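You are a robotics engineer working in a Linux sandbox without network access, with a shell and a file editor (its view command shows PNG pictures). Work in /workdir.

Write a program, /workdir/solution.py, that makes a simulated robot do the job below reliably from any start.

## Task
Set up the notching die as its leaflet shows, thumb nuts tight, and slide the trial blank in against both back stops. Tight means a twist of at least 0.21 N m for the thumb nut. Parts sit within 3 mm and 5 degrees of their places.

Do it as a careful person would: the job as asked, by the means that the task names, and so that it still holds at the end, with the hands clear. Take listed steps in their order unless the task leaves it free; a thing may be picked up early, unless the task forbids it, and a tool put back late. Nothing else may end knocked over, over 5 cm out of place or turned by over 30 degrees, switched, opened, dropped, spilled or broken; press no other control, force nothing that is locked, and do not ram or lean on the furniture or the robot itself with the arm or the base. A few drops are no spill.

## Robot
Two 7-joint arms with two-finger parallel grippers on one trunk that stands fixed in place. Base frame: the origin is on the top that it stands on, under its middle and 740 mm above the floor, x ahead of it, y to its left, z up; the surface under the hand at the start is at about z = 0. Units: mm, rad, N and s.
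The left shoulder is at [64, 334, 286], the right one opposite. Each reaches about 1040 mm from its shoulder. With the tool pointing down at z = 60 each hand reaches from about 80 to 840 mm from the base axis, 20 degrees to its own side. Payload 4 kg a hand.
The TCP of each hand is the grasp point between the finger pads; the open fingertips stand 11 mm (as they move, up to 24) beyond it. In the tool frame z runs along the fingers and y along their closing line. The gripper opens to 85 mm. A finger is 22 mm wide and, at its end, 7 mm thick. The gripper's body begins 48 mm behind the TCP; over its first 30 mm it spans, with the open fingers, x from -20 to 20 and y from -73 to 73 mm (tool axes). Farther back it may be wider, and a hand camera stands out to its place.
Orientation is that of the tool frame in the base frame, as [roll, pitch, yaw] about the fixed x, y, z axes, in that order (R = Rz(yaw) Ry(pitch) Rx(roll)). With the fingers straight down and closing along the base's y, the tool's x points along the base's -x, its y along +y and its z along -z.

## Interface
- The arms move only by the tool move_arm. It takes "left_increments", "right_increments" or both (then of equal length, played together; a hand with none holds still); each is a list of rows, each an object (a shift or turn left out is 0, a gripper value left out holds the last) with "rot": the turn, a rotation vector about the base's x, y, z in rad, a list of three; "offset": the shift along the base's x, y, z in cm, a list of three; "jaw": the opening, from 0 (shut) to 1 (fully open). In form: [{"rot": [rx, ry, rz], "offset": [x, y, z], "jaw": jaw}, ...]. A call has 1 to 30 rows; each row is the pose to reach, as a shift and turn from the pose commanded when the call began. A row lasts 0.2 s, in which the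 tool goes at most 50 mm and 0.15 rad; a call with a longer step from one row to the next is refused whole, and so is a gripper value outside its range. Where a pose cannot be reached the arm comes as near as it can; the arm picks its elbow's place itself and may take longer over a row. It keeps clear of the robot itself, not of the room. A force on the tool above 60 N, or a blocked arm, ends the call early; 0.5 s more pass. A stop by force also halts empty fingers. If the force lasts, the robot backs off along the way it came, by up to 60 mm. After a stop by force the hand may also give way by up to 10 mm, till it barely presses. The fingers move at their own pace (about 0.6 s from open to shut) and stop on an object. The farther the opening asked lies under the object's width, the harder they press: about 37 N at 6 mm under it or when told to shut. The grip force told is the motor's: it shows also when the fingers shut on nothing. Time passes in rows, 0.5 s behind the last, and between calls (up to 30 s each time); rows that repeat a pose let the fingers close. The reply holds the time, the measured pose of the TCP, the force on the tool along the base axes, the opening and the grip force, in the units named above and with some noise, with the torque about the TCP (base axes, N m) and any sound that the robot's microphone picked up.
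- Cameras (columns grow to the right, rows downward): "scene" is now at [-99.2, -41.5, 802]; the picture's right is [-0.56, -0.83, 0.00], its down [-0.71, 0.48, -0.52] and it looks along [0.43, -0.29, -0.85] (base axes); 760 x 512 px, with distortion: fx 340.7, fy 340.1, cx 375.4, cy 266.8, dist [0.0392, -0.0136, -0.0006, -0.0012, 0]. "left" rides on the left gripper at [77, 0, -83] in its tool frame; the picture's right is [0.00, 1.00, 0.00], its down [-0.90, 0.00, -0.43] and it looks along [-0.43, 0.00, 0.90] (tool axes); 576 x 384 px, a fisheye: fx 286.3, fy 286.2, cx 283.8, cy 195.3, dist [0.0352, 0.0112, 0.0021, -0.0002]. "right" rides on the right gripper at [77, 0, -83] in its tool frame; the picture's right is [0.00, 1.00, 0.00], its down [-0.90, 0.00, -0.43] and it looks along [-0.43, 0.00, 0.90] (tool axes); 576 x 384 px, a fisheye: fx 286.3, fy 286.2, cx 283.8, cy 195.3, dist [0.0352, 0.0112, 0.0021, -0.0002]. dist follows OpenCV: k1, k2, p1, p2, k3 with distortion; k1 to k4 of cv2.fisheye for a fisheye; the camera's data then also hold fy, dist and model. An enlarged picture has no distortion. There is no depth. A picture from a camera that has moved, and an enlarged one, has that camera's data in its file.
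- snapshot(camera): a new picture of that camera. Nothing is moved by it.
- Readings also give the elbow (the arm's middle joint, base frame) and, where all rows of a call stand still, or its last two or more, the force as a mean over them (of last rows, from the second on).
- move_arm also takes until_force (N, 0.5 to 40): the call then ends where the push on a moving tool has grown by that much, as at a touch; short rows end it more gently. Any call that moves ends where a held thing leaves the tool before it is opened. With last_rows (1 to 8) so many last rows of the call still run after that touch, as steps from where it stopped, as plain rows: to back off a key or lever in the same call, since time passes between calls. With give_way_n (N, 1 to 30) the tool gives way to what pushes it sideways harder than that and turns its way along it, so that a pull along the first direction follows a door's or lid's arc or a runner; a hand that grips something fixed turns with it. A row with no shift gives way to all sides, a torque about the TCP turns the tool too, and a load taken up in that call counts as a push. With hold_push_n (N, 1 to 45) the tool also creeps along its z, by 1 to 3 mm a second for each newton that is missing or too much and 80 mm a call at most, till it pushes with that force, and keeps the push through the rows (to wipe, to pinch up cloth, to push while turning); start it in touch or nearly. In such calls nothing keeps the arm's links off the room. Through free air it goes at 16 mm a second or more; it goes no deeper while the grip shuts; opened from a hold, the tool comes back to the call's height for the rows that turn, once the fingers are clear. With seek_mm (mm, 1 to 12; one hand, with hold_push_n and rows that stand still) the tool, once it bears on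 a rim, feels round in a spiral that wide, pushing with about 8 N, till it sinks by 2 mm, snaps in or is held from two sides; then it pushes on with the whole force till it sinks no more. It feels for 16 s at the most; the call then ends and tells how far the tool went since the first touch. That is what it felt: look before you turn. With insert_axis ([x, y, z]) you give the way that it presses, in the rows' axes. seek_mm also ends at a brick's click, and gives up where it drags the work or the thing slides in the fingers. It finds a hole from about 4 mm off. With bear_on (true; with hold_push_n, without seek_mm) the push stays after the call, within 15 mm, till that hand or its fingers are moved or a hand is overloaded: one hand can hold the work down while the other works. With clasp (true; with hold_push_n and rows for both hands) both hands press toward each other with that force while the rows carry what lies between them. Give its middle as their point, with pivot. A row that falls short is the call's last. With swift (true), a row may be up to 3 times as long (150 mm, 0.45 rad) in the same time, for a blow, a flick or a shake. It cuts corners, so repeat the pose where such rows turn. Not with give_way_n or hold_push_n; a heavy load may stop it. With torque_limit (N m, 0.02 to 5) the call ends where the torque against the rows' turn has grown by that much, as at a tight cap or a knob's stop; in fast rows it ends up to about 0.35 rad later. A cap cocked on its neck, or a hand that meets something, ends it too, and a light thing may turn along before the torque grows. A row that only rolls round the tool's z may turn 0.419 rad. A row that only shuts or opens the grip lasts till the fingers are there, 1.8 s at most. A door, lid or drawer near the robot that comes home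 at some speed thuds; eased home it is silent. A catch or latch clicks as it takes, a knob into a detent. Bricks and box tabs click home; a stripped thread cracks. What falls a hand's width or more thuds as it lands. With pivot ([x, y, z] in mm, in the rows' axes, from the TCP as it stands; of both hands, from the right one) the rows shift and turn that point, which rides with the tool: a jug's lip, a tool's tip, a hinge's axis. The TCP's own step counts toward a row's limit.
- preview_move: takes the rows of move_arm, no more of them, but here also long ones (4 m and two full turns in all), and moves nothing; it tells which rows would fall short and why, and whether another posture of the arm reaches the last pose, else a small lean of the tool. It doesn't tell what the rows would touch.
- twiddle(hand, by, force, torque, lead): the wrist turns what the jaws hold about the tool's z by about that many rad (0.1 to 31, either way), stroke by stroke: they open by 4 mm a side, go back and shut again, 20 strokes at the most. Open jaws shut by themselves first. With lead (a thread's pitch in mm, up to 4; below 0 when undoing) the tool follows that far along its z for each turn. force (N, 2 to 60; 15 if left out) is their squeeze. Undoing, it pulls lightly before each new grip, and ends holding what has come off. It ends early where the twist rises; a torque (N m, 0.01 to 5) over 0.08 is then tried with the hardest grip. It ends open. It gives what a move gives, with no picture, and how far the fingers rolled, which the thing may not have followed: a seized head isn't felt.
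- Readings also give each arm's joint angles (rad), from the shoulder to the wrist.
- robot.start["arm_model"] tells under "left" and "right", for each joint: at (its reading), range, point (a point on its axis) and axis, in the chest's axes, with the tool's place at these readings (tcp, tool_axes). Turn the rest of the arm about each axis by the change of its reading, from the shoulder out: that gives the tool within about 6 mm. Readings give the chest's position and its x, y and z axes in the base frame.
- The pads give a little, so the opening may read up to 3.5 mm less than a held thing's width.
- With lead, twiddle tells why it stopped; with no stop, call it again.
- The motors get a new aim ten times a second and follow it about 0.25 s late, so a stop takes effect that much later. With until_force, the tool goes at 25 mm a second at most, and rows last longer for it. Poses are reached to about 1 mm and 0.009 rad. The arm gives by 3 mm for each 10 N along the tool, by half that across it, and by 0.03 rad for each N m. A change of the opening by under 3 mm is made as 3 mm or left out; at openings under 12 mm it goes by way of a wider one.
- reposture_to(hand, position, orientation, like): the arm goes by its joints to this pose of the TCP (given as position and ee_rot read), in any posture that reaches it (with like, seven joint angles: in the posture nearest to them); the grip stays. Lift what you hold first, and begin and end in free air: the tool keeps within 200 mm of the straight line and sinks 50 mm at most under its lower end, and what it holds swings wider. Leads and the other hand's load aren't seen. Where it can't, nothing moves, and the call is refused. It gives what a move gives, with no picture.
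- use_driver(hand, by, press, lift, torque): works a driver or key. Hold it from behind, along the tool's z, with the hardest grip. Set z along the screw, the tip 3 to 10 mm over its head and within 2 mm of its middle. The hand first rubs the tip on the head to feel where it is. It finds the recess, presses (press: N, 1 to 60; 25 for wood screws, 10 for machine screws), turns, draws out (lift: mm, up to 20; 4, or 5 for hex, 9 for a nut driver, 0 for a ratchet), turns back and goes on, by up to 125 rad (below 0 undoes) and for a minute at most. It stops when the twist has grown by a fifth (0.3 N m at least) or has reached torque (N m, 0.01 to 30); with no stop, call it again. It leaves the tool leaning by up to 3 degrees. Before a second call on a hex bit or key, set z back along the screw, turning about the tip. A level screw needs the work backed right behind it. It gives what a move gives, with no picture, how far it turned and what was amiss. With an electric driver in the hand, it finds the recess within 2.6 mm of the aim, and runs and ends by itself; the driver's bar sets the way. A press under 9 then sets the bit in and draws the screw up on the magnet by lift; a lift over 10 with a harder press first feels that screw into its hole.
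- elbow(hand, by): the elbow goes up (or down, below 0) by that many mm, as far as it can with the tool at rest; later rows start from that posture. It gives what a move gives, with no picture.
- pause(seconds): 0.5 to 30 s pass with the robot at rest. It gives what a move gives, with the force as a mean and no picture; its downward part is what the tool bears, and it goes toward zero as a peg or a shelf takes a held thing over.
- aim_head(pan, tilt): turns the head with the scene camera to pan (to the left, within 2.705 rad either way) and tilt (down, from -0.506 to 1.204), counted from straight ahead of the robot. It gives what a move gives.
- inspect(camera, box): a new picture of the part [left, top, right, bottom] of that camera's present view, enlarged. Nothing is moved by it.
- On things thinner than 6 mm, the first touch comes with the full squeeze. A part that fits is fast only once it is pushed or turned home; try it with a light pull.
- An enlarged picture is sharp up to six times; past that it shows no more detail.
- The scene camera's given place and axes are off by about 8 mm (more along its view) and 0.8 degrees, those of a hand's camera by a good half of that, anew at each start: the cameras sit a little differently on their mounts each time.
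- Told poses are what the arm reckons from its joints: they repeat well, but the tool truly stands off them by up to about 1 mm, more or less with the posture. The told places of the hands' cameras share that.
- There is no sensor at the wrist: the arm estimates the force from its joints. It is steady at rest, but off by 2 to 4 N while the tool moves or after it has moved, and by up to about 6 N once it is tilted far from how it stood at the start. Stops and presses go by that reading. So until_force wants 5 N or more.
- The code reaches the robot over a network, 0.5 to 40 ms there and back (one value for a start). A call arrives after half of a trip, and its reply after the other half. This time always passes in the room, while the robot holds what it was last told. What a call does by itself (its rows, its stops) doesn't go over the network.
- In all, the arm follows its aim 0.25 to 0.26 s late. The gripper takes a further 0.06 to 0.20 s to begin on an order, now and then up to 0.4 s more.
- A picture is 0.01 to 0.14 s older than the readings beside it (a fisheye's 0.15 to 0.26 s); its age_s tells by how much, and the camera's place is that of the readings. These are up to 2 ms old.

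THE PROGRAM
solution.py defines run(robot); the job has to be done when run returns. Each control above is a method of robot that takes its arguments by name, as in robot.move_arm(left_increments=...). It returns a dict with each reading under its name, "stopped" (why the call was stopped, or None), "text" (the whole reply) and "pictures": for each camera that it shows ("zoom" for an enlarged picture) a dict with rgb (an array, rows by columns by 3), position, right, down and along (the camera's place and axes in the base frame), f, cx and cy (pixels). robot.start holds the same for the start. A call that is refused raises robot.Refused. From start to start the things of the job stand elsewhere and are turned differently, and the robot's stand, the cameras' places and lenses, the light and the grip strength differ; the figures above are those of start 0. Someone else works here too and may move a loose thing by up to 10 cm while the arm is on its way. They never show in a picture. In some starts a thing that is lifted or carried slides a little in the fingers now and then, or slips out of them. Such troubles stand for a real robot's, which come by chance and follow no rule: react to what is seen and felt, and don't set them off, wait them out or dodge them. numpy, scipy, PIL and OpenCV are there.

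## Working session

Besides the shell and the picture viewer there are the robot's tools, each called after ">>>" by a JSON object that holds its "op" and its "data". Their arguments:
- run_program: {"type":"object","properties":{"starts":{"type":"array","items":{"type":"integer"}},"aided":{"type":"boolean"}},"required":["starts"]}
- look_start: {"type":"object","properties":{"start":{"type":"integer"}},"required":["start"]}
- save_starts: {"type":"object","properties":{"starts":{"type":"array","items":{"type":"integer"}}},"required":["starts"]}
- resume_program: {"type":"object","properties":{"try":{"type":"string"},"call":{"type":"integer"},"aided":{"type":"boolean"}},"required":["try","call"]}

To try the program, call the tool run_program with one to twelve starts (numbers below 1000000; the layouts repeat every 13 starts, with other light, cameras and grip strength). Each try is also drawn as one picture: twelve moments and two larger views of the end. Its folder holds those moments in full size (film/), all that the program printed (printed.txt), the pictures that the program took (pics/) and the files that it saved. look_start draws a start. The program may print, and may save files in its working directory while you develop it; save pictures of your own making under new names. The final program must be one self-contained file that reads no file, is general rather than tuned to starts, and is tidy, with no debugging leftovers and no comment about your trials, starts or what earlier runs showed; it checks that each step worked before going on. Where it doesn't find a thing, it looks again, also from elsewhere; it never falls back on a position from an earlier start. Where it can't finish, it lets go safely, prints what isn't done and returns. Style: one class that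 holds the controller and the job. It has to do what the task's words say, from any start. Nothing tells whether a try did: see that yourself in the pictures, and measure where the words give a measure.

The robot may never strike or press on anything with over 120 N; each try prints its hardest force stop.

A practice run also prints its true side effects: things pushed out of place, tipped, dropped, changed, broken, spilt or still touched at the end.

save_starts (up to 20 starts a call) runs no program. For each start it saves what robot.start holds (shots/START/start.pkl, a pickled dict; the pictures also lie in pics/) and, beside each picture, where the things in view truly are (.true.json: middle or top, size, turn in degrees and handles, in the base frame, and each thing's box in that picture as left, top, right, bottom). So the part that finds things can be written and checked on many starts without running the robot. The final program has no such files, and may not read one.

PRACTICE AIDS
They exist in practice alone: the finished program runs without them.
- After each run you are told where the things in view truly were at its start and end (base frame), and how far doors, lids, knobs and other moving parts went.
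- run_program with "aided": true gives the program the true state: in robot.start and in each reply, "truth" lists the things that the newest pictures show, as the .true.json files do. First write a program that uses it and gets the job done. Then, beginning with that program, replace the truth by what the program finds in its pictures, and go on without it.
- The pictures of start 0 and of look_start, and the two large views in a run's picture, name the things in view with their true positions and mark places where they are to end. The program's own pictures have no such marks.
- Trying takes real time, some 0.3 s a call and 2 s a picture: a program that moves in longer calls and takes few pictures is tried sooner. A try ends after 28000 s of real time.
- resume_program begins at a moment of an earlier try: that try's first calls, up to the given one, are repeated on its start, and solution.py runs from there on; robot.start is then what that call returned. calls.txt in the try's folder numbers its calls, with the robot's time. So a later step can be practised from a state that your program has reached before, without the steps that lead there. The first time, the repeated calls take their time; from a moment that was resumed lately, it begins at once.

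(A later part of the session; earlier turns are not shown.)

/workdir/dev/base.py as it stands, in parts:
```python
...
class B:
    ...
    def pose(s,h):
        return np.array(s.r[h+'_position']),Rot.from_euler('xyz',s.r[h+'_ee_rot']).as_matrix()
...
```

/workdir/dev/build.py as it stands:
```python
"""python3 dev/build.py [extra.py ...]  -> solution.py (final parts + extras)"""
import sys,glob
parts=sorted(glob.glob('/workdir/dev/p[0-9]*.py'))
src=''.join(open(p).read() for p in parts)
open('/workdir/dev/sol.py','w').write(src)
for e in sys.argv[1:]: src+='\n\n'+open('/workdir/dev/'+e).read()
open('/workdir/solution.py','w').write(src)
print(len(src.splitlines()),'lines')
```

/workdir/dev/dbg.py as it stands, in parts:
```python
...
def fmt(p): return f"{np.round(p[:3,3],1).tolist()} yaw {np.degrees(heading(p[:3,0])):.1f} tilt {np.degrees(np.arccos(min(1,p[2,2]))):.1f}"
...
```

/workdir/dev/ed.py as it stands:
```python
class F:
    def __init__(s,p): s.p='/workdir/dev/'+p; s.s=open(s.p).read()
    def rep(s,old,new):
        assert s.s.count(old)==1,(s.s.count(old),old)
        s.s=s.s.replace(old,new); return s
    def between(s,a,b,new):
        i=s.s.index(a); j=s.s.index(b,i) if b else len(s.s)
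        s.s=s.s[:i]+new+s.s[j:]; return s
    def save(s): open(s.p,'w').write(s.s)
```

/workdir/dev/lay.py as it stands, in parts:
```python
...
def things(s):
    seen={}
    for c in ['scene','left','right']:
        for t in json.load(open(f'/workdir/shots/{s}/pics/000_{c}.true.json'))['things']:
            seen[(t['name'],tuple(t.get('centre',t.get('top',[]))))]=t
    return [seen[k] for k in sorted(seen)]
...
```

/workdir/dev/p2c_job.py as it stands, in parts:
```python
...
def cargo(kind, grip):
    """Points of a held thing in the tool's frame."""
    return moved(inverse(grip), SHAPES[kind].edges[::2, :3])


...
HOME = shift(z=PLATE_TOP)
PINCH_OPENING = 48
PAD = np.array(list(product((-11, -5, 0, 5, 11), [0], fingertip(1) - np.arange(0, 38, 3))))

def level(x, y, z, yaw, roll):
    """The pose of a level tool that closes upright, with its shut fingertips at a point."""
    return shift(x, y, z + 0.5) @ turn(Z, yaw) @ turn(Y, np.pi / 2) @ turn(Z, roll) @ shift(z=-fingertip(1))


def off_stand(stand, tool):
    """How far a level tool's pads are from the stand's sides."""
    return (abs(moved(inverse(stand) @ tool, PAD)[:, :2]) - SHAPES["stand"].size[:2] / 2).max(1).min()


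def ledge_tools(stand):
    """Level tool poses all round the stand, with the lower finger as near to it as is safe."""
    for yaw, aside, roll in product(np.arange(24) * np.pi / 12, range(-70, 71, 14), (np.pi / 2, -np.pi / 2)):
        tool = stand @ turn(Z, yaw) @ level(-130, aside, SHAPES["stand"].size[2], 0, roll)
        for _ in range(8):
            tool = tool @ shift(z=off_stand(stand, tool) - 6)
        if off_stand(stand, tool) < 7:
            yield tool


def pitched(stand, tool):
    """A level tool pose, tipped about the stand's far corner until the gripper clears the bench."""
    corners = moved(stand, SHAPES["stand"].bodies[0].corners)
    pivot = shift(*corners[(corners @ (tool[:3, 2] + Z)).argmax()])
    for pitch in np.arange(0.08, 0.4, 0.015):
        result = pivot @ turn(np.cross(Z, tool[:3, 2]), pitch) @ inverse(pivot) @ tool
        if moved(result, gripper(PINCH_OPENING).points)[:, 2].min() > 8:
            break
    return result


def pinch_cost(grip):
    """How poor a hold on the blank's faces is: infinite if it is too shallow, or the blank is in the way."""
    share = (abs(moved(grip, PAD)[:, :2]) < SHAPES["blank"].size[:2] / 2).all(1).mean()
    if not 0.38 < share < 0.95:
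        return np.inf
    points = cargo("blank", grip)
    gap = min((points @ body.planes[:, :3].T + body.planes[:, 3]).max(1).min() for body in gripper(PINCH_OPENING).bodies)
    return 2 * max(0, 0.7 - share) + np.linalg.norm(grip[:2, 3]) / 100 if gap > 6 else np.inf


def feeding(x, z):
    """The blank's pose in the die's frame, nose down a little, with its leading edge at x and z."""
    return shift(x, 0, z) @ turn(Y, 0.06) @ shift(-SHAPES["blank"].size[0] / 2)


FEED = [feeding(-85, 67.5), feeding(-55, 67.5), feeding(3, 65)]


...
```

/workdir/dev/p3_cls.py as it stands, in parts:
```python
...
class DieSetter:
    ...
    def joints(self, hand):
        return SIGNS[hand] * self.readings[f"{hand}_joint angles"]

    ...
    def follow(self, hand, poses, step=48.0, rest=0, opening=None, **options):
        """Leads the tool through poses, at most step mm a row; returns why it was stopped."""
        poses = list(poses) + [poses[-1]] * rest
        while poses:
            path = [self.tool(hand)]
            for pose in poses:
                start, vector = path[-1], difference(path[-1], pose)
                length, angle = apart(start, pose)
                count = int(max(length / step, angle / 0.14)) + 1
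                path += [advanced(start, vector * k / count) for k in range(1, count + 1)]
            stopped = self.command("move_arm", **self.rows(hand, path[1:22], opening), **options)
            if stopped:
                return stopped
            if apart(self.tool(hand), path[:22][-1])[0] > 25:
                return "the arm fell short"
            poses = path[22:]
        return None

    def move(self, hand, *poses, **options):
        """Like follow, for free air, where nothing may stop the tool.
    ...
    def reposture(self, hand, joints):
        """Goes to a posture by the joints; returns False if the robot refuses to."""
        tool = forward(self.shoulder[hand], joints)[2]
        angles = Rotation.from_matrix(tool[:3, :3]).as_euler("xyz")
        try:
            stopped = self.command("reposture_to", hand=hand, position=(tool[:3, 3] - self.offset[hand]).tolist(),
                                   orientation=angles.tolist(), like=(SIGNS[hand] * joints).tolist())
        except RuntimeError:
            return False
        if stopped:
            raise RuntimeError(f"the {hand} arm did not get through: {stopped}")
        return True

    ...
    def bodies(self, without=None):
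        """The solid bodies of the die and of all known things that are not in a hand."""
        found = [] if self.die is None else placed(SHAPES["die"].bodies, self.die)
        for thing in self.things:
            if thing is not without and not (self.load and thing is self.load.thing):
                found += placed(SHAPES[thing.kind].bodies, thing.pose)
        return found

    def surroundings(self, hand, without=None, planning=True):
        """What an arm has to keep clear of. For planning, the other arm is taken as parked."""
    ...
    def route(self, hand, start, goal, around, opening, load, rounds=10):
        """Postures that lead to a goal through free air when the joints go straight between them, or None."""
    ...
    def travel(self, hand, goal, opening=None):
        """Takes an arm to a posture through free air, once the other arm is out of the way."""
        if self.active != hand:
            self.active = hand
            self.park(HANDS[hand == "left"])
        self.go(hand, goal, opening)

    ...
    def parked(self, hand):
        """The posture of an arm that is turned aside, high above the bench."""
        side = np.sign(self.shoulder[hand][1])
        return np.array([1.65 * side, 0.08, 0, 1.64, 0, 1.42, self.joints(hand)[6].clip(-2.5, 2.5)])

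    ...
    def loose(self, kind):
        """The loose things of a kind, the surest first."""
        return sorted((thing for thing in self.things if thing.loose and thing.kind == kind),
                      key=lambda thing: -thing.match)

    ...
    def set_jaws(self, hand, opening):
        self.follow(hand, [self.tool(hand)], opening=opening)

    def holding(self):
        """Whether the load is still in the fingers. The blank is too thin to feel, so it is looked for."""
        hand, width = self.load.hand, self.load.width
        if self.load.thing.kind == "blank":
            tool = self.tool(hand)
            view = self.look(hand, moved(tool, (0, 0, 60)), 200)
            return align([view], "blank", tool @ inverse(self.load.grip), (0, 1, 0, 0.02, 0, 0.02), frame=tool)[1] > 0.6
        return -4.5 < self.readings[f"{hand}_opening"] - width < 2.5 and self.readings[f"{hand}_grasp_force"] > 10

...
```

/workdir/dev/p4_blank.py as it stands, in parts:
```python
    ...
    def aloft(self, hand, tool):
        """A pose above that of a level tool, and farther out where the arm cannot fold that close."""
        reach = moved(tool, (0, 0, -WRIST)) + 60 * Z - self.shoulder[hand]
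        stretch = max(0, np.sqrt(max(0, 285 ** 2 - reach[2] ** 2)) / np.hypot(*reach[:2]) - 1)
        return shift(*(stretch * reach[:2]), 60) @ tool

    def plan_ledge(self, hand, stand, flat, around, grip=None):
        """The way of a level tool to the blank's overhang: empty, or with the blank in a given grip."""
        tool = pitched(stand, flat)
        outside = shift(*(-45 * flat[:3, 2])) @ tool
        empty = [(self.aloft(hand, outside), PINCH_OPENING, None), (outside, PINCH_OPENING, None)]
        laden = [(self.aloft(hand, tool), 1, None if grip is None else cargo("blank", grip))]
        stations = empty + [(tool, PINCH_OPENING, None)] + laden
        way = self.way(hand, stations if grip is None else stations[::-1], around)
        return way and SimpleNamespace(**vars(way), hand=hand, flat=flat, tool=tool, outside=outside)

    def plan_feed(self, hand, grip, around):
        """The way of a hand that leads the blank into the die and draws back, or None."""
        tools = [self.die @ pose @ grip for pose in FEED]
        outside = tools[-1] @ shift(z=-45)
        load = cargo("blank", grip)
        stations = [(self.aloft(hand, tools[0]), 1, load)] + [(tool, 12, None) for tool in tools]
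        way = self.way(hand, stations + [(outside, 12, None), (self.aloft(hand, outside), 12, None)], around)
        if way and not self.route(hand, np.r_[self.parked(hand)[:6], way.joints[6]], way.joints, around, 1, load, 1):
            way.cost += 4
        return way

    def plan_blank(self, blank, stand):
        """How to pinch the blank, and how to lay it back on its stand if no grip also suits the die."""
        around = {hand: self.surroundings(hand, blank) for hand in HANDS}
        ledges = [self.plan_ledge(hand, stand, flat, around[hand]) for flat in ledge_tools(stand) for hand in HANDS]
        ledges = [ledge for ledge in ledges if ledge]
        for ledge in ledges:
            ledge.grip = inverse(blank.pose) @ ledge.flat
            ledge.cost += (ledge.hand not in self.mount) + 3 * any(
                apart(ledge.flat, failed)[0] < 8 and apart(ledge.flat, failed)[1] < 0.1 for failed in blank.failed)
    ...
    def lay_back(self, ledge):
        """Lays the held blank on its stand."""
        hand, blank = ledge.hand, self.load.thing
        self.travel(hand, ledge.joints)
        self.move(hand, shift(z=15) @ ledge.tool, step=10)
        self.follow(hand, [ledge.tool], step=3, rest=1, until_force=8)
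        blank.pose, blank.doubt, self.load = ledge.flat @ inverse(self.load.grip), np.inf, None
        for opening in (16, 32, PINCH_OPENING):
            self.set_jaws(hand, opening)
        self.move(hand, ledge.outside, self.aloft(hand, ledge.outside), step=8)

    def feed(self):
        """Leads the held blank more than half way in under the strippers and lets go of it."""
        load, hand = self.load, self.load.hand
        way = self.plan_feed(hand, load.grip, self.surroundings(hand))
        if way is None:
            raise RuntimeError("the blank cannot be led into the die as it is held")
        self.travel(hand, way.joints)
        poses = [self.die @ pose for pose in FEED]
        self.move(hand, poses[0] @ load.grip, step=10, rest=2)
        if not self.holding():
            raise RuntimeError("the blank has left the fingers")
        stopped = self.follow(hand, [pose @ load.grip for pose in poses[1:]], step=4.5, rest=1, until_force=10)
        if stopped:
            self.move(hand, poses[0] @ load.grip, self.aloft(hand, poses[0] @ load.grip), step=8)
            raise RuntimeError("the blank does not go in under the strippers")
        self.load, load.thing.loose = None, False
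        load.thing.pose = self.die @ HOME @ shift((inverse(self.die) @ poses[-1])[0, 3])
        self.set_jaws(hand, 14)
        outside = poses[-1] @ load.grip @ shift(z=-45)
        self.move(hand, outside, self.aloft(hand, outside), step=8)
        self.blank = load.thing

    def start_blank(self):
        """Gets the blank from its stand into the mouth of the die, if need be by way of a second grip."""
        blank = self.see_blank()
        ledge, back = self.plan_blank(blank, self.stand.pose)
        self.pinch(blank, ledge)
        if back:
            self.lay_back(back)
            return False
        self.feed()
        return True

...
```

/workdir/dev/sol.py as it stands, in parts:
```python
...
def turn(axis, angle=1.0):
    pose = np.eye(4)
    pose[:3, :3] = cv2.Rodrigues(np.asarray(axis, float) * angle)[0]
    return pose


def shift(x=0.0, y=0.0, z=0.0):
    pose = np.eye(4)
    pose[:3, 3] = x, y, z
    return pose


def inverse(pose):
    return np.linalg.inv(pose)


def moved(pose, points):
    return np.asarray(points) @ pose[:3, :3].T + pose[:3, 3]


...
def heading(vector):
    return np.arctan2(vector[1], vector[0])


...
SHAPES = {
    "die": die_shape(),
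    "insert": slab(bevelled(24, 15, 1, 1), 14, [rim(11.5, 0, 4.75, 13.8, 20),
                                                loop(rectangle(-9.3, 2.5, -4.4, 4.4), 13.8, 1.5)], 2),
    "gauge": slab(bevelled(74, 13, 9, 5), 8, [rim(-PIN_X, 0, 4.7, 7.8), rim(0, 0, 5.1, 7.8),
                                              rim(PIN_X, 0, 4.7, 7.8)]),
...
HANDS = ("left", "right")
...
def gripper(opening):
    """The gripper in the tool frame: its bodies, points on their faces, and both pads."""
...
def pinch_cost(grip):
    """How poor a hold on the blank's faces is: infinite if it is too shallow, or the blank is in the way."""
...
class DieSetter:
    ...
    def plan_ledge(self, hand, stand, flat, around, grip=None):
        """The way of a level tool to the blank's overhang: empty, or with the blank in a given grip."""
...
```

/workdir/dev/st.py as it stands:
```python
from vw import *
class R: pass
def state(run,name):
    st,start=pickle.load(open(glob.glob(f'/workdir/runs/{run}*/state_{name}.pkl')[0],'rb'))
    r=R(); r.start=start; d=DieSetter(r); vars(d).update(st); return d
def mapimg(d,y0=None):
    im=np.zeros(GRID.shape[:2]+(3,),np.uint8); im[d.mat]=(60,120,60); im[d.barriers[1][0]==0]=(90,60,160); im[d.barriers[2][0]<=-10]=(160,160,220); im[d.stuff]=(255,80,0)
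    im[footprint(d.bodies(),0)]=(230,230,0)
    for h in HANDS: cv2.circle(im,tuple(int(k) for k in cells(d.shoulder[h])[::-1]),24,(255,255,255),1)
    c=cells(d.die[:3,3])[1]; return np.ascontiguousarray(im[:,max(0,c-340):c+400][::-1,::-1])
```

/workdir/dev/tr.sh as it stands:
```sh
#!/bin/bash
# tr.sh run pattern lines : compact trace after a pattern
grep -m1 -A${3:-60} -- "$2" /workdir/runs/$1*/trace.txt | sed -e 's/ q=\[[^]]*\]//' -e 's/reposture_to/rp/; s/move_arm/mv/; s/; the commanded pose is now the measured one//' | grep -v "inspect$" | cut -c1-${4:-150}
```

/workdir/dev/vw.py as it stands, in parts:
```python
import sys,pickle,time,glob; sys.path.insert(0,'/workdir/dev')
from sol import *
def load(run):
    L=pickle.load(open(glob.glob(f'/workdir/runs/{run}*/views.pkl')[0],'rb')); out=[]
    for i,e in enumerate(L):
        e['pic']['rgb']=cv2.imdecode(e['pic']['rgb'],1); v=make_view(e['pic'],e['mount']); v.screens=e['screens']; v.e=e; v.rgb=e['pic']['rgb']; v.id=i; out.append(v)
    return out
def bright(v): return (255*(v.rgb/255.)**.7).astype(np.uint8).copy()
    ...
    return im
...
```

View /workdir/dev/m.png

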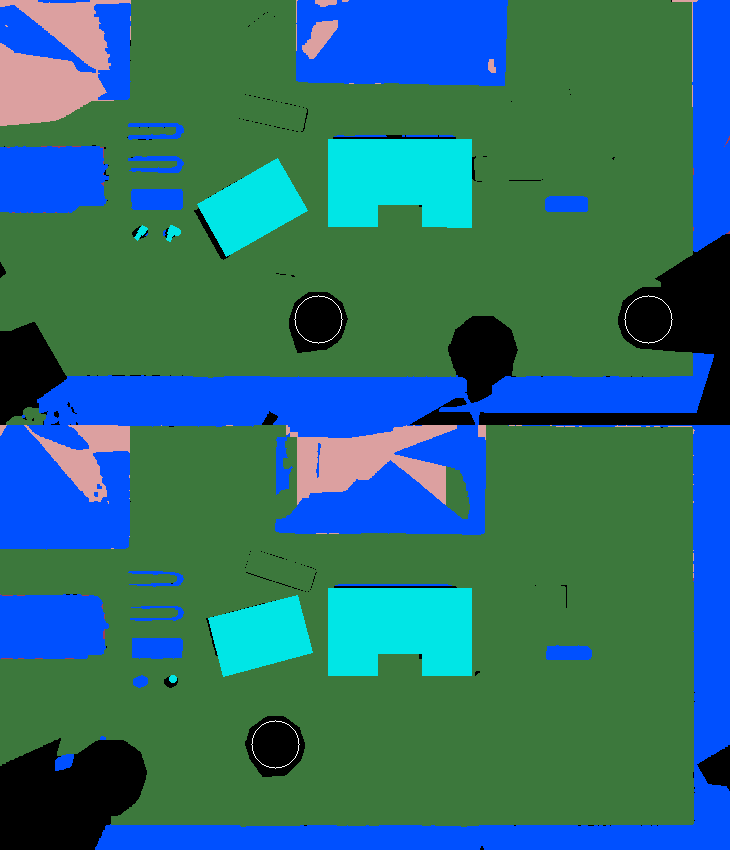

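```bash
cd /workdir/dev && ls -l --time-style=full-iso ../runs/016_*/state_insert.pkl ../runs/016_*/views.pkl | awk '{print $7,$9}' | cut -c1-8,19-; ./tr.sh 016_start134 "STATE state_stop" 400 135 | grep -v "^  view\|>> find\|n=2 p" | awk 'NR>18' | head -100
```

```text
22:30:17 ../runs/016_start130/state_insert.pkl
22:39:08 ../runs/016_start130/views.pkl
22:30:33 ../runs/016_start132/state_insert.pkl
22:46:06 ../runs/016_start132/views.pkl
22:30:34 ../runs/016_start133/state_insert.pkl
22:44:46 ../runs/016_start133/views.pkl
22:30:38 ../runs/016_start134/state_insert.pkl
22:36:40 ../runs/016_start134/views.pkl
22:30:37 ../runs/016_start135/state_insert.pkl
22:44:59 ../runs/016_start135/views.pkl
22:30:47 ../runs/016_start137/state_insert.pkl
22:39:19 ../runs/016_start137/views.pkl
#161 t=331.0 mv r n=3 p=[400.8, 136.1, 111.8] F=[0.3, 1.8, 0.2] o=14.1   
#163 t=332.2 mv r n=3 p=[402.2, 136.3, 111.2] F=[-0.3, 1.3, -0.2] o=14.1   
#165 t=333.6 mv r n=3 p=[401.0, 136.2, 111.0] F=[-0.1, 1.0, 0.3] o=14.1   
#167 t=336.0 mv r n=9 p=[400.6, 135.2, 92.3] F=[-0.9, -2.5, 1.9] o=14.1   
#168 t=336.9 mv r n=1 p=[400.7, 135.9, 92.1] F=[-0.1, 0.3, -0.1] o=23.7   
#169 t=338.5 mv r n=5 p=[400.8, 135.8, 135.9] F=[-1.1, 1.1, -0.7] o=23.7   
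>> check_seat stop [398.8, 129.9, 51.6] yaw 29.8 tilt 0.2 right 
<< check_seat [67.2, -39.8, 50.2] yaw 30.0 tilt 0.1
<< find [([243.0, 19.0, 0.0], 1.0), ([237.0, 676.0, 5.0], 0.73), ([221.0, 631.0, 7.0], 0.71)]
>> pick stop [242.9, 18.6, 0.0] yaw 0.0 tilt 0.0 right cost 3.26 tilt 0
#171 t=348.6 rp r n=0 p=[243.4, 19.1, 143.8] F=[0.4, 2.5, 0.5] o=23.7   
#174 t=351.8 mv r n=4 p=[244.0, 21.5, 78.4] F=[0.2, -0.5, 0.2] o=32.6   
#176 t=352.6 mv r n=1 p=[240.4, 27.2, 66.9] F=[-12.5, 5.9, 18.0] o=35.5   
#177 t=353.8 mv r n=1 p=[239.4, 16.8, 54.9] F=[-19.1, 3.3, 15.1] o=34.8   
<< FAIL pick the right hand did not get through: it fell short
>> recover
#178 t=355.9 mv r n=8 p=[245.3, 13.3, 74.0] F=[0.5, 0.2, 3.4] o=32.6 stopped in row 5 (right hand): the force on the tool changed by as
<< find [([244.0, 20.0, -0.0], 0.97), ([237.0, 676.0, 5.0], 0.73), ([221.0, 631.0, 7.0], 0.71)]
>> bring_out stop [244.4, 20.3, -0.2] yaw 0.0 tilt 0.0
<< FAIL bring_out the stop cannot be reached
>> recover
#179 t=369.0 mv r n=8 p=[244.2, 12.9, 131.8] F=[-0.4, 0.9, -0.9] o=32.6   
<< find [([237.0, 676.0, 5.0], 0.73), ([221.0, 631.0, 7.0], 0.71)]
>> pick stop [236.9, 676.0, 5.0] yaw 0.0 tilt 0.0 left cost 2.86 tilt 0
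#180 t=376.0 rp r n=0 p=[443.7, -265.1, 202.4] F=[0.2, 1.6, -0.7] o=32.6   
#181 t=379.0 rp r n=0 p=[336.6, -582.5, 276.3] F=[1.5, 0.8, -0.2] o=32.6   
#182 t=382.0 rp r n=0 p=[32.7, -673.7, 349.3] F=[1.2, -0.3, -0.5] o=32.6   
#184 t=385.4 rp l n=0 p=[236.4, 675.7, 148.2] F=[1.6, 0.4, -0.6] o=39.2   
#187 t=388.8 mv l n=4 p=[237.2, 677.0, 85.4] F=[-0.6, 0.6, 0.4] o=32.6   
<< pick False
<< find [([239.0, 625.0, 0.0], 0.77)]
>> pick stop [238.8, 624.6, 0.0] yaw 0.0 tilt 0.0 left cost 1.62 tilt 0
#190 t=394.2 rp l n=0 p=[238.0, 623.9, 143.4] F=[0.3, 0.4, -0.3] o=32.6   
#193 t=397.3 mv l n=4 p=[237.3, 622.0, 76.2] F=[1.4, -1.5, 0.2] o=32.6   
<< pick False
<< find [([240.0, 673.0, 5.0], 0.67)]
>> pick stop [239.7, 672.6, 5.0] yaw 0.0 tilt 0.0 left cost 1.62 tilt 0
#196 t=403.1 rp l n=0 p=[239.1, 672.1, 148.5] F=[1.2, -1.1, -1.2] o=32.6   
<< pick False
<< find [([239.0, 624.0, 0.0], 0.86), ([239.0, 677.0, 8.0], 0.67)]
>> pick stop [239.0, 624.4, 0.0] yaw 0.0 tilt 0.0 left cost 1.62 tilt 0
#199 t=409.7 rp l n=0 p=[239.0, 623.3, 143.6] F=[-0.5, -0.6, 0.4] o=32.6   
#202 t=412.9 mv l n=4 p=[236.8, 622.1, 77.0] F=[0.8, 0.0, -0.5] o=32.6   
<< pick False
<< find [([239.0, 677.0, 8.0], 0.67)]
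>> pick stop [239.2, 676.8, 7.8] yaw 0.0 tilt 0.0 left cost 1.93 tilt 0
#205 t=420.2 rp l n=0 p=[238.4, 676.6, 151.6] F=[1.3, -0.4, -0.5] o=32.6   
<< pick False
<< find [([236.0, 680.0, -1.0], 0.75), ([237.0, 625.0, 0.0], 0.66)]
>> pick stop [236.3, 679.6, -0.7] yaw 0.0 tilt 0.0 left cost 1.62 tilt 0
#208 t=425.3 rp l n=0 p=[235.4, 678.5, 142.3] F=[0.9, 0.8, 0.1] o=32.6   
#211 t=428.4 mv l n=4 p=[235.7, 681.2, 79.4] F=[0.6, 0.2, 0.7] o=32.6   
#213 t=429.2 mv l n=1 p=[235.5, 679.2, 58.9] F=[0.1, -0.5, 1.3] o=32.6   
#214 t=431.2 mv l n=7 p=[236.4, 678.8, 39.1] F=[0.9, -0.8, -1.4] o=32.6   
#215 t=432.1 mv l n=1 p=[236.4, 679.6, 41.6] F=[-0.2, -0.4, 1.1] o=0.0 stopped in row 1 (left hand): the force on the tool passed its l
#216 t=433.7 mv l n=1 p=[236.3, 679.6, 41.1] F=[0.0, 0.1, -0.2] o=31.8   
#217 t=434.8 mv l n=3 p=[235.8, 679.5, 143.0] F=[0.0, -1.0, -0.6] o=31.8   
<< FAIL pick the stop was not gripped
>> recover
#218 t=437.7 mv l n=8 p=[235.8, 679.5, 203.8] F=[-0.9, -0.5, -0.3] o=31.8   
<< find [([237.0, 679.0, 0.0], 0.79), ([237.0, 625.0, 0.0], 0.66)]
>> pick stop [236.9, 679.4, 0.2] yaw 0.0 tilt 0.0 left cost 1.86 tilt 0
#219 t=446.0 rp l n=0 p=[235.5, 680.8, 173.5] F=[-0.3, 0.2, 0.0] o=31.8   
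#220 t=451.2 rp l n=0 p=[236.5, 678.9, 144.3] F=[1.2, 0.3, -0.6] o=31.8   
<< pick False
<< find [([238.0, 637.0, 5.0], 0.69)]
>> pick stop [238.2, 636.8, 5.0] yaw 0.0 tilt 0.0 left cost 1.62 tilt 0
#223 t=457.6 rp l n=0 p=[238.3, 636.2, 148.7] F=[1.2, 0.7, 0.0] o=31.8   
<< pick False
#226 t=462.1 rp l n=0 p=[31.8, 674.4, 349.6] F=[0.2, -0.1, -1.1] o=31.8   
```

```bash
cd /workdir/dev && grep -v "^  view\|inspect\|>> find" ../runs/016_start135/trace.txt | sed -e 's/ q=\[[^]]*\]//' -e 's/reposture_to/rp/; s/move_arm/mv/; s/; the commanded pose is now the measured one//; s/ F=\[[^]]*\]//' | grep -B3 -A1 "FAIL\|<< find\|>> pick\|<< check_seat" | grep -v "^--\|n=2 p.*o=8[45]" | awk '/STATE state_stop/{f=1} f' | grep "FAIL\|<< find\|>> pick\|stopped\|<< check\|>> [bds]" | cut -c1-150
```

```text
<< find [([210.0, -743.0, 0.0], 0.96), ([103.0, -897.0, 5.0], 0.84), ([233.0, -77.0, 0.0], 0.73)]
>> pick stop [210.1, -743.1, 0.0] yaw 0.0 tilt 0.0 right cost 1.70 tilt 0
<< check_seat [67.2, -40.1, 50.6] yaw -0.0 tilt 0.1
<< find [([103.0, -897.0, 5.0], 0.84), ([233.0, -77.0, 0.0], 0.73)]
>> pick stop [103.4, -896.8, 5.0] yaw 0.0 tilt 0.0 right cost 2.05 tilt 0
<< find [([102.0, -901.0, -1.0], 1.0), ([233.0, -77.0, 0.0], 0.73)]
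>> pick stop [102.2, -900.9, -1.3] yaw 0.0 tilt 0.0 right cost 1.60 tilt 0
#152 t=290.2 rp r n=0 p=[286.7, -786.0, 150.9] o=0.0 stopped (right hand): the held thing left the tool  thud
<< FAIL put the right arm did not get through: stopped (right hand): the held thing left the tool
<< find [([233.0, -77.0, 0.0], 0.73)]
>> pick stop [233.3, -76.9, 0.0] yaw 0.0 tilt 0.0 right cost 1.85 tilt 0
<< find [([237.0, -79.0, -0.0], 0.64), ([239.0, -30.0, 5.0], 0.64)]
>> pick stop [237.1, -78.6, -0.3] yaw 0.0 tilt 0.0 right cost 1.68 tilt 0
<< find [([239.0, -30.0, 5.0], 0.64)]
>> pick stop [239.2, -29.5, 5.0] yaw 0.0 tilt 0.0 right cost 3.02 tilt 15
<< find [([276.0, -808.0, 0.0], 0.78)]
>> pick stop [275.7, -807.6, 0.0] yaw 0.0 tilt 0.0 right cost 1.91 tilt 0
<< find [([264.0, -811.0, 7.0], 0.89)]
>> pick stop [263.9, -810.6, 6.8] yaw 30.2 tilt 90.0 right cost 6.57 tilt 40
<< FAIL put the stop does not go onto its seat
<< find [([233.0, -951.0, 7.0], 0.96)]
>> pick stop [232.8, -951.1, 6.6] yaw -87.8 tilt 90.3 right cost 3.90 tilt 40
<< check_seat [67.3, 40.2, 50.3] yaw 120.0 tilt 0.2
<< find [([634.0, -253.0, 0.0], 0.98), ([457.0, -871.0, 0.0], 0.95)]
>> pick gauge [456.7, -871.3, 0.0] yaw 163.1 tilt 0.0 right cost 0.33 tilt 0
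<< check_seat [0.3, -106.8, 63.6] yaw 180.0 tilt 0.1
<< find [([634.0, -253.0, 0.0], 0.98)]
>> pick gauge [634.5, -252.5, 0.0] yaw 125.3 tilt 0.0 right cost 1.63 tilt 0
<< check_seat [0.3, 106.8, 63.6] yaw -0.0 tilt 0.1
<< find [([197.0, -309.0, 0.0], 1.0), ([72.0, -755.0, 0.0], 1.0)]
>> pick stripper [71.5, -754.5, 0.0] yaw -20.6 tilt 0.0 right cost 1.39 tilt 0
<< check_seat [0.8, 96.0, 72.3] yaw 0.0 tilt 0.5
<< find [([197.0, -309.0, 0.0], 1.0)]
>> pick stripper [196.7, -308.8, 0.0] yaw 1.4 tilt 0.0 right cost 3.94 tilt 28
<< check_seat [-0.2, -96.3, 71.2] yaw 179.9 tilt 0.4
<< find [([255.0, -769.0, 0.0], 0.92), ([271.0, -706.0, 0.0], 0.92)]
>> pick nut [254.7, -768.9, 0.0] yaw 0.0 tilt 0.0 right cost 0.09 tilt 0
#360 t=674.4 mv r n=4 p=[255.0, -769.0, 132.3] o=0.0 stopped in row 4 (right hand): the held thing left the tool  thud
<< FAIL pick the right hand did not get through: stopped in row 4 (right hand): the held thing left the tool
<< find [([271.0, -706.0, 0.0], 0.92)]
>> pick nut [270.8, -705.7, 0.0] yaw 0.0 tilt 0.0 right cost 0.04 tilt 0
<< check_seat [0.2, -106.5, 88.8] yaw 30.0 tilt 0.1
<< find [([200.0, -732.0, 0.0], 0.64)]
>> pick nut [200.1, -732.0, 0.0] yaw 0.0 tilt 0.0 right cost 0.11 tilt 0
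#391 t=712.1 mv r n=4 p=[200.0, -731.1, 131.7] o=0.0 stopped in row 4 (right hand): the held thing left the tool  
<< FAIL pick the right hand did not get through: stopped in row 4 (right hand): the held thing left the tool
<< find [([283.0, -684.0, 0.0], 0.81)]
>> bring_out nut [282.9, -684.0, 0.0] yaw 0.0 tilt 0.0
<< find [([283.0, -681.0, 0.0], 0.95)]
>> bring_out nut [283.3, -681.4, 0.0] yaw 0.0 tilt 0.0
<< find [([280.0, -683.0, 0.0], 0.9)]
>> bring_out nut [280.4, -683.1, 0.0] yaw 0.0 tilt 0.0
<< find [([285.0, -684.0, 0.0], 0.81)]
>> bring_out nut [284.5, -684.2, 0.0] yaw 0.0 tilt 0.0
<< find [([277.0, -679.0, 0.0], 0.8)]
>> bring_out nut [277.5, -678.9, 0.0] yaw 0.0 tilt 0.0
<< find [([277.0, -679.0, 0.0], 0.8)]
>> bring_out nut [277.5, -678.9, 0.0] yaw 0.0 tilt 0.0
<< FAIL find no nut was found
<< find [([281.0, -674.0, 0.0], 0.85)]
>> bring_out nut [280.6, -674.0, 0.0] yaw 0.0 tilt 0.0
<< find [([280.0, -677.0, 0.0], 0.75)]
>> bring_out nut [280.3, -676.7, 0.0] yaw 0.0 tilt 0.0
```

```bash
cd /workdir/dev && ./tr.sh 016_start135 "#391 " 330 140 | grep -v "^  view\|>> find\|rp [lr]\|n=2 p" | head -70; ./tr.sh 016_start135 "tilt 90.0 right cost 6.57" 90 140 | grep -v "^  view\|>> find" | sed -n 8,50p
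```

```text
#391 t=712.1 mv r n=4 p=[200.0, -731.1, 131.7] F=[0.0, 0.3, -1.3] o=0.0 stopped in row 4 (right hand): the held thing left the tool  
<< FAIL pick the right hand did not get through: stopped in row 4 (right hand): the held thing left the tool
>> recover
#392 t=715.1 mv r n=8 p=[199.9, -731.0, 191.8] F=[0.5, 0.4, -2.1] o=0.0   
<< find [([283.0, -684.0, 0.0], 0.81)]
>> bring_out nut [282.9, -684.0, 0.0] yaw 0.0 tilt 0.0
<< find [([283.0, -681.0, 0.0], 0.95)]
>> bring_out nut [283.3, -681.4, 0.0] yaw 0.0 tilt 0.0
>> drag nut [283.3, -681.4, 0.0] yaw 0.0 tilt 0.0 
#409 t=769.9 mv r n=5 p=[283.5, -700.7, 43.9] F=[0.5, 0.2, -0.3] o=0.0   
#410 t=771.5 mv r n=6 p=[283.8, -701.3, 34.6] F=[1.2, 0.3, 1.0] o=0.0 stopped in row 5 (right hand): the force on the tool changed by as muc
#411 t=776.3 mv r n=21 p=[259.4, -754.3, 25.1] F=[8.6, 14.5, 28.3] o=0.0   
#412 t=778.0 mv r n=6 p=[247.3, -767.5, 25.3] F=[10.9, 13.6, 27.9] o=0.0   
#413 t=779.2 mv r n=3 p=[237.1, -771.1, 25.3] F=[2.6, 1.0, -0.4] o=0.0   
#414 t=781.3 mv r n=8 p=[247.5, -801.7, 125.5] F=[-0.1, 0.7, -1.8] o=0.0   
<< find [([280.0, -683.0, 0.0], 0.9)]
>> bring_out nut [280.4, -683.1, 0.0] yaw 0.0 tilt 0.0
<< find [([285.0, -684.0, 0.0], 0.81)]
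>> bring_out nut [284.5, -684.2, 0.0] yaw 0.0 tilt 0.0
>> drag nut [284.5, -684.2, 0.0] yaw 0.0 tilt 0.0 
#429 t=828.8 mv r n=5 p=[284.8, -703.8, 43.8] F=[0.0, -0.2, 0.3] o=0.0   
#430 t=830.5 mv r n=6 p=[284.8, -704.6, 34.5] F=[-0.6, 0.2, 0.2] o=0.0 stopped in row 6 (right hand): the force on the tool changed by as mu
#431 t=835.2 mv r n=21 p=[240.7, -734.3, 25.2] F=[15.0, 10.5, 29.8] o=0.0   
#432 t=837.2 mv r n=7 p=[218.9, -743.2, 25.1] F=[15.9, 9.7, 28.5] o=0.0   
#433 t=838.5 mv r n=4 p=[207.6, -744.7, 25.4] F=[3.3, 0.1, 2.2] o=0.0   
#434 t=840.7 mv r n=8 p=[218.1, -776.9, 123.6] F=[-0.6, -0.6, -1.6] o=0.0   
<< find [([277.0, -679.0, 0.0], 0.8)]
>> bring_out nut [277.5, -678.9, 0.0] yaw 0.0 tilt 0.0
<< find [([277.0, -679.0, 0.0], 0.8)]
>> bring_out nut [277.5, -678.9, 0.0] yaw 0.0 tilt 0.0
>> drag nut [277.5, -678.9, 0.0] yaw 0.0 tilt 0.0 
#452 t=900.2 mv r n=5 p=[277.9, -699.0, 43.9] F=[0.0, -0.5, 0.0] o=0.0   
#453 t=902.0 mv r n=6 p=[278.0, -699.7, 33.2] F=[0.2, -0.5, 0.6] o=0.0 stopped in row 6 (right hand): the force on the tool changed by as mu
#454 t=906.8 mv r n=21 p=[254.0, -750.7, 25.1] F=[7.8, 14.5, 28.9] o=0.0   
#455 t=908.5 mv r n=6 p=[241.4, -766.4, 25.2] F=[10.0, 12.5, 28.2] o=0.0   
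#456 t=909.9 mv r n=4 p=[231.4, -770.0, 25.3] F=[2.1, 0.3, -0.5] o=0.0   
#457 t=912.0 mv r n=8 p=[241.1, -800.5, 124.1] F=[0.7, -0.9, -1.5] o=0.0   
<< FAIL find no nut was found
>> recover
<< find [([281.0, -674.0, 0.0], 0.85)]
>> bring_out nut [280.6, -674.0, 0.0] yaw 0.0 tilt 0.0
<< find [([280.0, -677.0, 0.0], 0.75)]
>> bring_out nut [280.3, -676.7, 0.0] yaw 0.0 tilt 0.0
>> drag nut [280.3, -676.7, 0.0] yaw 0.0 tilt 0.0 
#583 t=1268.7 mv r n=5 p=[281.1, -696.6, 44.7] F=[-1.2, -0.1, -0.1] o=0.0   
#584 t=1270.7 mv r n=7 p=[280.0, -697.0, 33.4] F=[-1.1, 0.4, 0.8] o=0.0 stopped in row 7 (right hand): the force on the tool changed by as m
#585 t=1275.4 mv r n=21 p=[256.6, -748.8, 25.1] F=[9.0, 14.4, 27.5] o=0.0   
#586 t=1277.2 mv r n=6 p=[243.6, -763.8, 25.3] F=[11.0, 14.3, 28.6] o=0.0   
#587 t=1278.3 mv r n=3 p=[233.3, -767.8, 25.2] F=[2.7, 0.3, 0.4] o=0.0   
#588 t=1280.5 mv r n=8 p=[244.1, -796.7, 125.1] F=[0.2, -0.6, -0.9] o=0.0   
#194 t=391.3 mv r n=4 p=[293.0, -792.4, 48.4] F=[1.4, -1.3, -0.3] o=14.0   
#195 t=392.6 mv r n=4 p=[340.2, -766.3, 112.0] F=[0.8, -1.5, 1.8] o=14.0   
<< pick True
>> put 
#196 t=394.9 rp r n=0 p=[335.2, -763.3, 339.5] F=[1.2, -0.8, 0.1] o=14.0   
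#197 t=401.1 rp r n=0 p=[408.2, -510.0, 152.5] F=[0.2, -1.7, -1.0] o=14.0   
#198 t=402.1 mv r n=2 p=[408.1, -510.2, 152.4] F=[0.2, -1.6, -1.0] o=14.0   
#199 t=403.2 mv r n=3 p=[408.7, -508.9, 138.2] F=[0.9, -0.3, -0.9] o=14.0   
#201 t=404.7 mv r n=4 p=[408.4, -511.1, 103.5] F=[-0.1, -0.6, -0.8] o=14.0   
#203 t=406.1 mv r n=3 p=[409.6, -512.5, 103.6] F=[-0.3, -0.4, -1.2] o=14.0   
#205 t=408.1 mv r n=8 p=[409.6, -512.6, 96.4] F=[-0.5, -0.5, -0.5] o=14.0 stopped in row 7 (right hand): the force on the tool changed by as
#206 t=409.1 mv r n=2 p=[409.2, -512.0, 106.4] F=[-0.4, -1.4, -2.9] o=14.0   
#207 t=410.2 mv r n=3 p=[410.3, -513.2, 102.9] F=[0.0, -0.8, -1.7] o=14.0   
#209 t=412.4 mv r n=8 p=[410.2, -513.3, 95.9] F=[-0.1, -0.4, -0.5] o=14.0 stopped in row 8 (right hand): the force on the tool changed by as
#210 t=429.6 mv r n=3 p=[408.2, -511.0, 93.1] F=[-0.5, -1.0, 5.6] o=13.6   
#211 t=430.7 mv r n=3 p=[408.2, -511.0, 103.7] F=[0.3, -0.1, -3.1] o=13.6   
#212 t=431.5 mv r n=1 p=[407.9, -510.9, 106.5] F=[0.8, 0.2, -2.8] o=13.6   
#213 t=432.6 mv r n=3 p=[410.6, -513.6, 103.2] F=[-0.1, 0.1, -0.3] o=13.6   
#215 t=434.9 mv r n=8 p=[410.3, -513.5, 93.6] F=[0.4, -1.9, 13.6] o=13.6   
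#216 t=451.7 mv r n=3 p=[409.0, -516.1, 91.9] F=[3.0, -1.0, 7.4] o=13.6   
#217 t=452.8 mv r n=3 p=[407.9, -515.9, 103.7] F=[0.2, -0.9, -1.4] o=13.6   
#218 t=453.5 mv r n=1 p=[408.6, -516.3, 106.5] F=[-0.5, -0.8, -1.5] o=13.6   
<< FAIL put the stop does not go onto its seat
>> recover
#219 t=456.5 mv r n=8 p=[409.2, -515.7, 166.6] F=[0.5, -1.3, -2.8] o=13.6   
>> set_aside 
#220 t=459.7 rp r n=0 p=[369.9, -728.2, 161.5] F=[0.9, 1.2, -0.4] o=13.6   
#221 t=462.4 rp r n=0 p=[231.8, -920.2, 316.2] F=[2.6, -0.4, 1.2] o=13.6   
#222 t=464.9 rp r n=0 p=[233.1, -920.0, 96.0] F=[1.2, -0.8, 1.4] o=13.6   
#223 t=465.8 mv r n=2 p=[232.9, -920.1, 96.1] F=[1.2, -0.8, 1.7] o=13.6   
#224 t=467.0 mv r n=3 p=[231.8, -920.2, 51.2] F=[2.1, 0.5, 2.2] o=13.6   
#225 t=469.3 mv r n=9 p=[233.6, -920.0, 30.7] F=[2.2, 0.2, 2.4] o=13.6   
#226 t=470.4 mv r n=1 p=[233.6, -920.0, 30.7] F=[2.2, 0.2, 2.7] o=22.8   
#227 t=472.4 mv r n=7 p=[233.4, -919.6, 90.8] F=[0.6, 0.3, -1.6] o=22.8   
<< find [([233.0, -951.0, 7.0], 0.96)]
>> pick stop [232.8, -951.1, 6.6] yaw -87.8 tilt 90.3 right cost 3.90 tilt 40
#228 t=474.7 rp r n=0 p=[233.3, -863.5, 111.7] F=[1.6, -0.7, 1.1] o=22.8   
#229 t=475.6 mv r n=2 p=[234.1, -862.4, 112.5] F=[1.3, -0.1, 0.4] o=31.6   
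#231 t=477.6 mv r n=4 p=[232.4, -903.6, 60.8] F=[2.0, -0.9, 1.5] o=31.6   
#233 t=478.7 mv r n=1 p=[232.8, -915.8, 48.4] F=[1.1, -0.1, 1.6] o=31.6   
#234 t=480.6 mv r n=7 p=[232.5, -914.9, 28.5] F=[1.5, -0.1, 2.6] o=31.6   
#235 t=481.6 mv r n=1 p=[232.5, -914.9, 28.5] F=[1.5, 0.0, 2.8] o=14.0   
#236 t=482.9 mv r n=4 p=[231.7, -916.5, 48.7] F=[1.7, 0.3, -0.2] o=14.0   
```

```bash
cd /workdir && python3 - <<'E'
import sys; sys.path.insert(0,'/workdir/dev')
from ed import F
f=F('p2c_job.py')
f.rep('PINCH_OPENING = 48\n','PINCH_OPENING, LEAVE_OPENING = 66, 26\n')
f.between('def ledge_tools','def pinch_cost','''def ledge_tools(stand):
    """Level tool poses all round the stand, with the lower finger as near to it as is safe."""
    for yaw, aside, roll in product(np.arange(48) * np.pi / 24, range(-70, 71, 14), (np.pi / 2, -np.pi / 2)):
        tool = stand @ turn(Z, yaw) @ level(-130, aside, SHAPES["stand"].size[2], 0, roll)
        for _ in range(8):
            tool = tool @ shift(z=off_stand(stand, tool) - 6)
        if off_stand(stand, tool) < 7:
            yield tool


def pitched(stand, flat):
    """A level tool pose, tipped about the stand's far corner until the gripper clears the bench.

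    None if the lower finger would then not pass under the blank.
    """
    corners = moved(stand, SHAPES["stand"].bodies[0].corners)
    pivot = shift(*corners[(corners @ (flat[:3, 2] + Z)).argmax()])
    for pitch in np.arange(0.08, 0.4, 0.015):
        tool = pivot @ turn(np.cross(Z, flat[:3, 2]), pitch) @ inverse(pivot) @ flat
        if moved(tool, gripper(PINCH_OPENING).points)[:, 2].min() > 8:
            break
    return tool if tool[2, 3] - flat[2, 3] < PINCH_OPENING / 2 - 3 else None


''')
f.rep('''FEED = [feeding(-85, 67.5), feeding(-55, 67.5), feeding(3, 65)]
''','''def withdrawn(tool):
    """The pose of a nearly level tool after it has drawn back, at the same height, clear of the blank."""
    return shift(*(-52 * tool[:2, 2])) @ tool
''')
f.save()
f=F('p4_blank.py')
f.between('        tool = pitched(stand, flat)','        empty =','''        tool = pitched(stand, flat)
        if tool is None:
            return None
        outside = withdrawn(tool)
''')
f.between('    def plan_feed','    def plan_blank','''    def plan_feed(self, hand, grip, around):
        """The way of a hand that leads the blank as far into the die as it can and draws back, or None."""
        load = cargo("blank", grip)
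        for depth in (27, 15, 3):
            tools = [self.die @ feeding(x, z) @ grip for x, z in ((-85, 67.5), (-55, 67.5), (depth, 65))]
            leaving = [tools[-1], withdrawn(tools[-1]), self.aloft(hand, withdrawn(tools[-1]))]
            way = self.way(hand, [(self.aloft(hand, tools[0]), 1, load)] + [(tool, 1, None) for tool in tools]
                           + [(tool, LEAVE_OPENING, None) for tool in leaving], around)
            if way:
                start = np.r_[self.parked(hand)[:6], way.joints[6]]
                way.cost += (27 - depth) / 40 + 4 * (not self.route(hand, start, way.joints, around, 1, load, 1))
                return SimpleNamespace(**vars(way), tools=tools, depth=depth)
        return None

''')
f.between('''        self.travel(hand, way.joints)
        poses = [self.die''','    def start_blank','''        self.travel(hand, way.joints)
        first, *_, last = way.tools
        self.move(hand, first, step=10, rest=2)
        if self.follow(hand, way.tools[1:], step=4.5, rest=1, until_force=10) or not self.holding():
            self.move(hand, first, self.aloft(hand, first), step=8)
            raise RuntimeError("the blank does not go in under the strippers")
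        self.load, self.blank, load.thing.loose = None, load.thing, False
        self.blank.pose = self.die @ HOME @ shift(way.depth - SHAPES["blank"].size[0] / 2)
        self.set_jaws(hand, LEAVE_OPENING)
        self.move(hand, withdrawn(last), step=8, rest=2)
        self.move(hand, self.aloft(hand, withdrawn(last)), step=12)

''')
f.rep('''        self.move(hand, ledge.outside, self.aloft(hand, ledge.outside), step=8)
''','''        self.move(hand, ledge.outside, step=8, rest=2)
        self.move(hand, self.aloft(hand, ledge.outside), step=12)
''')
f.rep('for opening in (16, 32, PINCH_OPENING)','for opening in (16, 32, 48, PINCH_OPENING)')
f.save()
f=F('p3_cls.py')
f.between('''        """Whether the load is still''','''        return -4.5''','''        hand, width = self.load.hand, self.load.width
''')
f.rep('''        return -4.5 < self.readings[f"{hand}_opening"] - width < 2.5 and self.readings[f"{hand}_grasp_force"] > 10''',
'''        opening, force = self.readings[f"{hand}_opening"], self.readings[f"{hand}_grasp_force"]
        return max(0.35, width - 4.5) < opening < width + 2.5 and force > 10''')
f.save()
E
python3 dev/build.py; cd dev; cat > t21.py <<'E'
from st import *
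def g(p): return f"tip {np.round(moved(p,(0,0,24.3))[:2]).tolist()} dir {np.degrees(heading(p[:3,2])):.0f} roll {p[2,1]:.0f}"
for r in sys.argv[1:]:
    d=state(r,'blank'); d.refused={h:[] for h in HANDS}; blank=d.loose('blank')[0]; stand=shift(z=-blank.pose[2,3])@blank.pose@shift(15)
    d.things.append(SimpleNamespace(kind='stand',pose=stand,loose=False))
    for k in range(2):
        t=time.time()
        try: a,b=d.plan_blank(blank,stand)
        except RuntimeError as e: print(r,e); break
        print(r,a.hand,'grip',g(a.grip),'cost',round(a.cost,2),'z',round(a.tool[2,3]),'| back',b and (fmt(inverse(stand)@b.flat@inverse(a.grip)),round(float(b.cost),2)),round(time.time()-t),'s',flush=True)
        if not b: w=d.plan_feed(a.hand,a.grip,d.surroundings(a.hand,blank)); print('    feed',w.depth,round(w.cost,2)); break
        blank.pose=b.flat@inverse(a.grip)@shift(3,-2)@turn(Z,0.02)
E
(python3 t21.py 016_start133 016_start132 014_start1/ > a.txt &  python3 t21.py 016_start130 016_start137 014_start11 015 > b.txt; wait); cat a.txt b.txt
```

```text
1837 lines
016_start133 no hand can pinch the blank so that it goes into the die
016_start132 left grip tip [-39.0, -6.0] dir -45 roll 1 cost 0.76 z 68 | back ('[-20.1, 48.5, 40.0] yaw -67.5 tilt 0.0', 2.05) 49 s
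016_start132 left grip tip [-37.0, -11.0] dir -1 roll 1 cost 0.31 z 70 | back None 26 s
    feed 27 0.98
016_start130 left grip tip [-34.0, -13.0] dir 15 roll 1 cost 1.9 z 67 | back ('[-20.9, -31.0, 40.0] yaw -52.5 tilt 0.0', 0.87) 33 s
016_start130 right grip tip [-37.0, -11.0] dir 14 roll 1 cost 0.72 z 67 | back None 17 s
    feed 27 0.78
016_start137 right grip tip [-35.0, -51.0] dir 22 roll -1 cost 1.7 z 67 | back None 19 s
    feed 3 1.9Traceback (most recent call last):
  File "/workdir/dev/t21.py", line 4, in <module>
    d=state(r,'blank'); d.refused={h:[] for h in HANDS}; blank=d.loose('blank')[0]; stand=shift(z=-blank.pose[2,3])@blank.pose@shift(15)
  File "/workdir/dev/st.py", line 4, in state
    st,start=pickle.load(open(glob.glob(f'/workdir/runs/{run}*/state_{name}.pkl')[0],'rb'))
                              ~~~~~~~~~~~~~~~~~~~~~~~~~~~~~~~~~~~~~~~~~~~~~~~~~~~^^^
IndexError: list index out of range
Traceback (most recent call last):
  File "/workdir/dev/t21.py", line 4, in <module>
    d=state(r,'blank'); d.refused={h:[] for h in HANDS}; blank=d.loose('blank')[0]; stand=shift(z=-blank.pose[2,3])@blank.pose@shift(15)
  File "/workdir/dev/st.py", line 4, in state
    st,start=pickle.load(open(glob.glob(f'/workdir/runs/{run}*/state_{name}.pkl')[0],'rb'))
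                              ~~~~~~~~~~~~~~~~~~~~~~~~~~~~~~~~~~~~~~~~~~~~~~~~~~~^^^
IndexError: list index out of range
```

```bash
cd /workdir/dev && cat > t22.py <<'E'
from st import *
def g(p): return f"{np.round(moved(p,(0,0,24.3))[:2]).astype(int).tolist()}@{np.degrees(heading(p[:3,2])):.0f}r{p[2,1]:.0f}"
d=state('016_start133','blank'); d.refused={h:[] for h in HANDS}; blank=d.loose('blank')[0]; stand=shift(z=-blank.pose[2,3])@blank.pose@shift(15)
d.things.append(SimpleNamespace(kind='stand',pose=stand,loose=False)); print(fmt(blank.pose),fmt(d.die))
for hand in HANDS:
    ar=d.surroundings(hand,blank); L=[d.plan_ledge(hand,stand,f,ar) for f in ledge_tools(stand)]; L=[l for l in L if l]
    print(hand,len(L),[(g(inverse(blank.pose)@l.flat),round(float(pinch_cost(inverse(blank.pose)@l.flat)),1),round(float(l.cost),1)) for l in L])
E
python3 t22.py
```

```text
[277.0, -300.0, 40.0] yaw 15.0 tilt 0.0 [282.2, -578.9, 0.0] yaw -0.0 tilt 0.0
left 4 [('[-36, 62]@-30r1', 0.9, 1.5), ('[-31, 75]@-30r1', 1.0, 1.3), ('[-29, 79]@-22r1', 1.0, 1.6), ('[-11, 87]@-22r1', 1.5, 0.9)]
right 11 [('[-39, 14]@-45r1', 0.6, 2.3), ('[-38, 40]@-38r1', 0.8, 1.7), ('[-38, 58]@-38r1', 0.9, 1.1), ('[-33, 72]@-38r1', 1.0, 1.5), ('[-24, 83]@-38r-1', 1.6, 2.3), ('[-36, 62]@-30r1', 0.9, 1.5), ('[-31, 75]@-30r1', 1.0, 1.3), ('[-21, 86]@-30r1', 1.7, 1.3), ('[7, 86]@-30r1', 1.6, 1.2), ('[7, 86]@-30r-1', 1.6, 1.9), ('[-29, 79]@-22r1', 1.0, 1.7)]
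```

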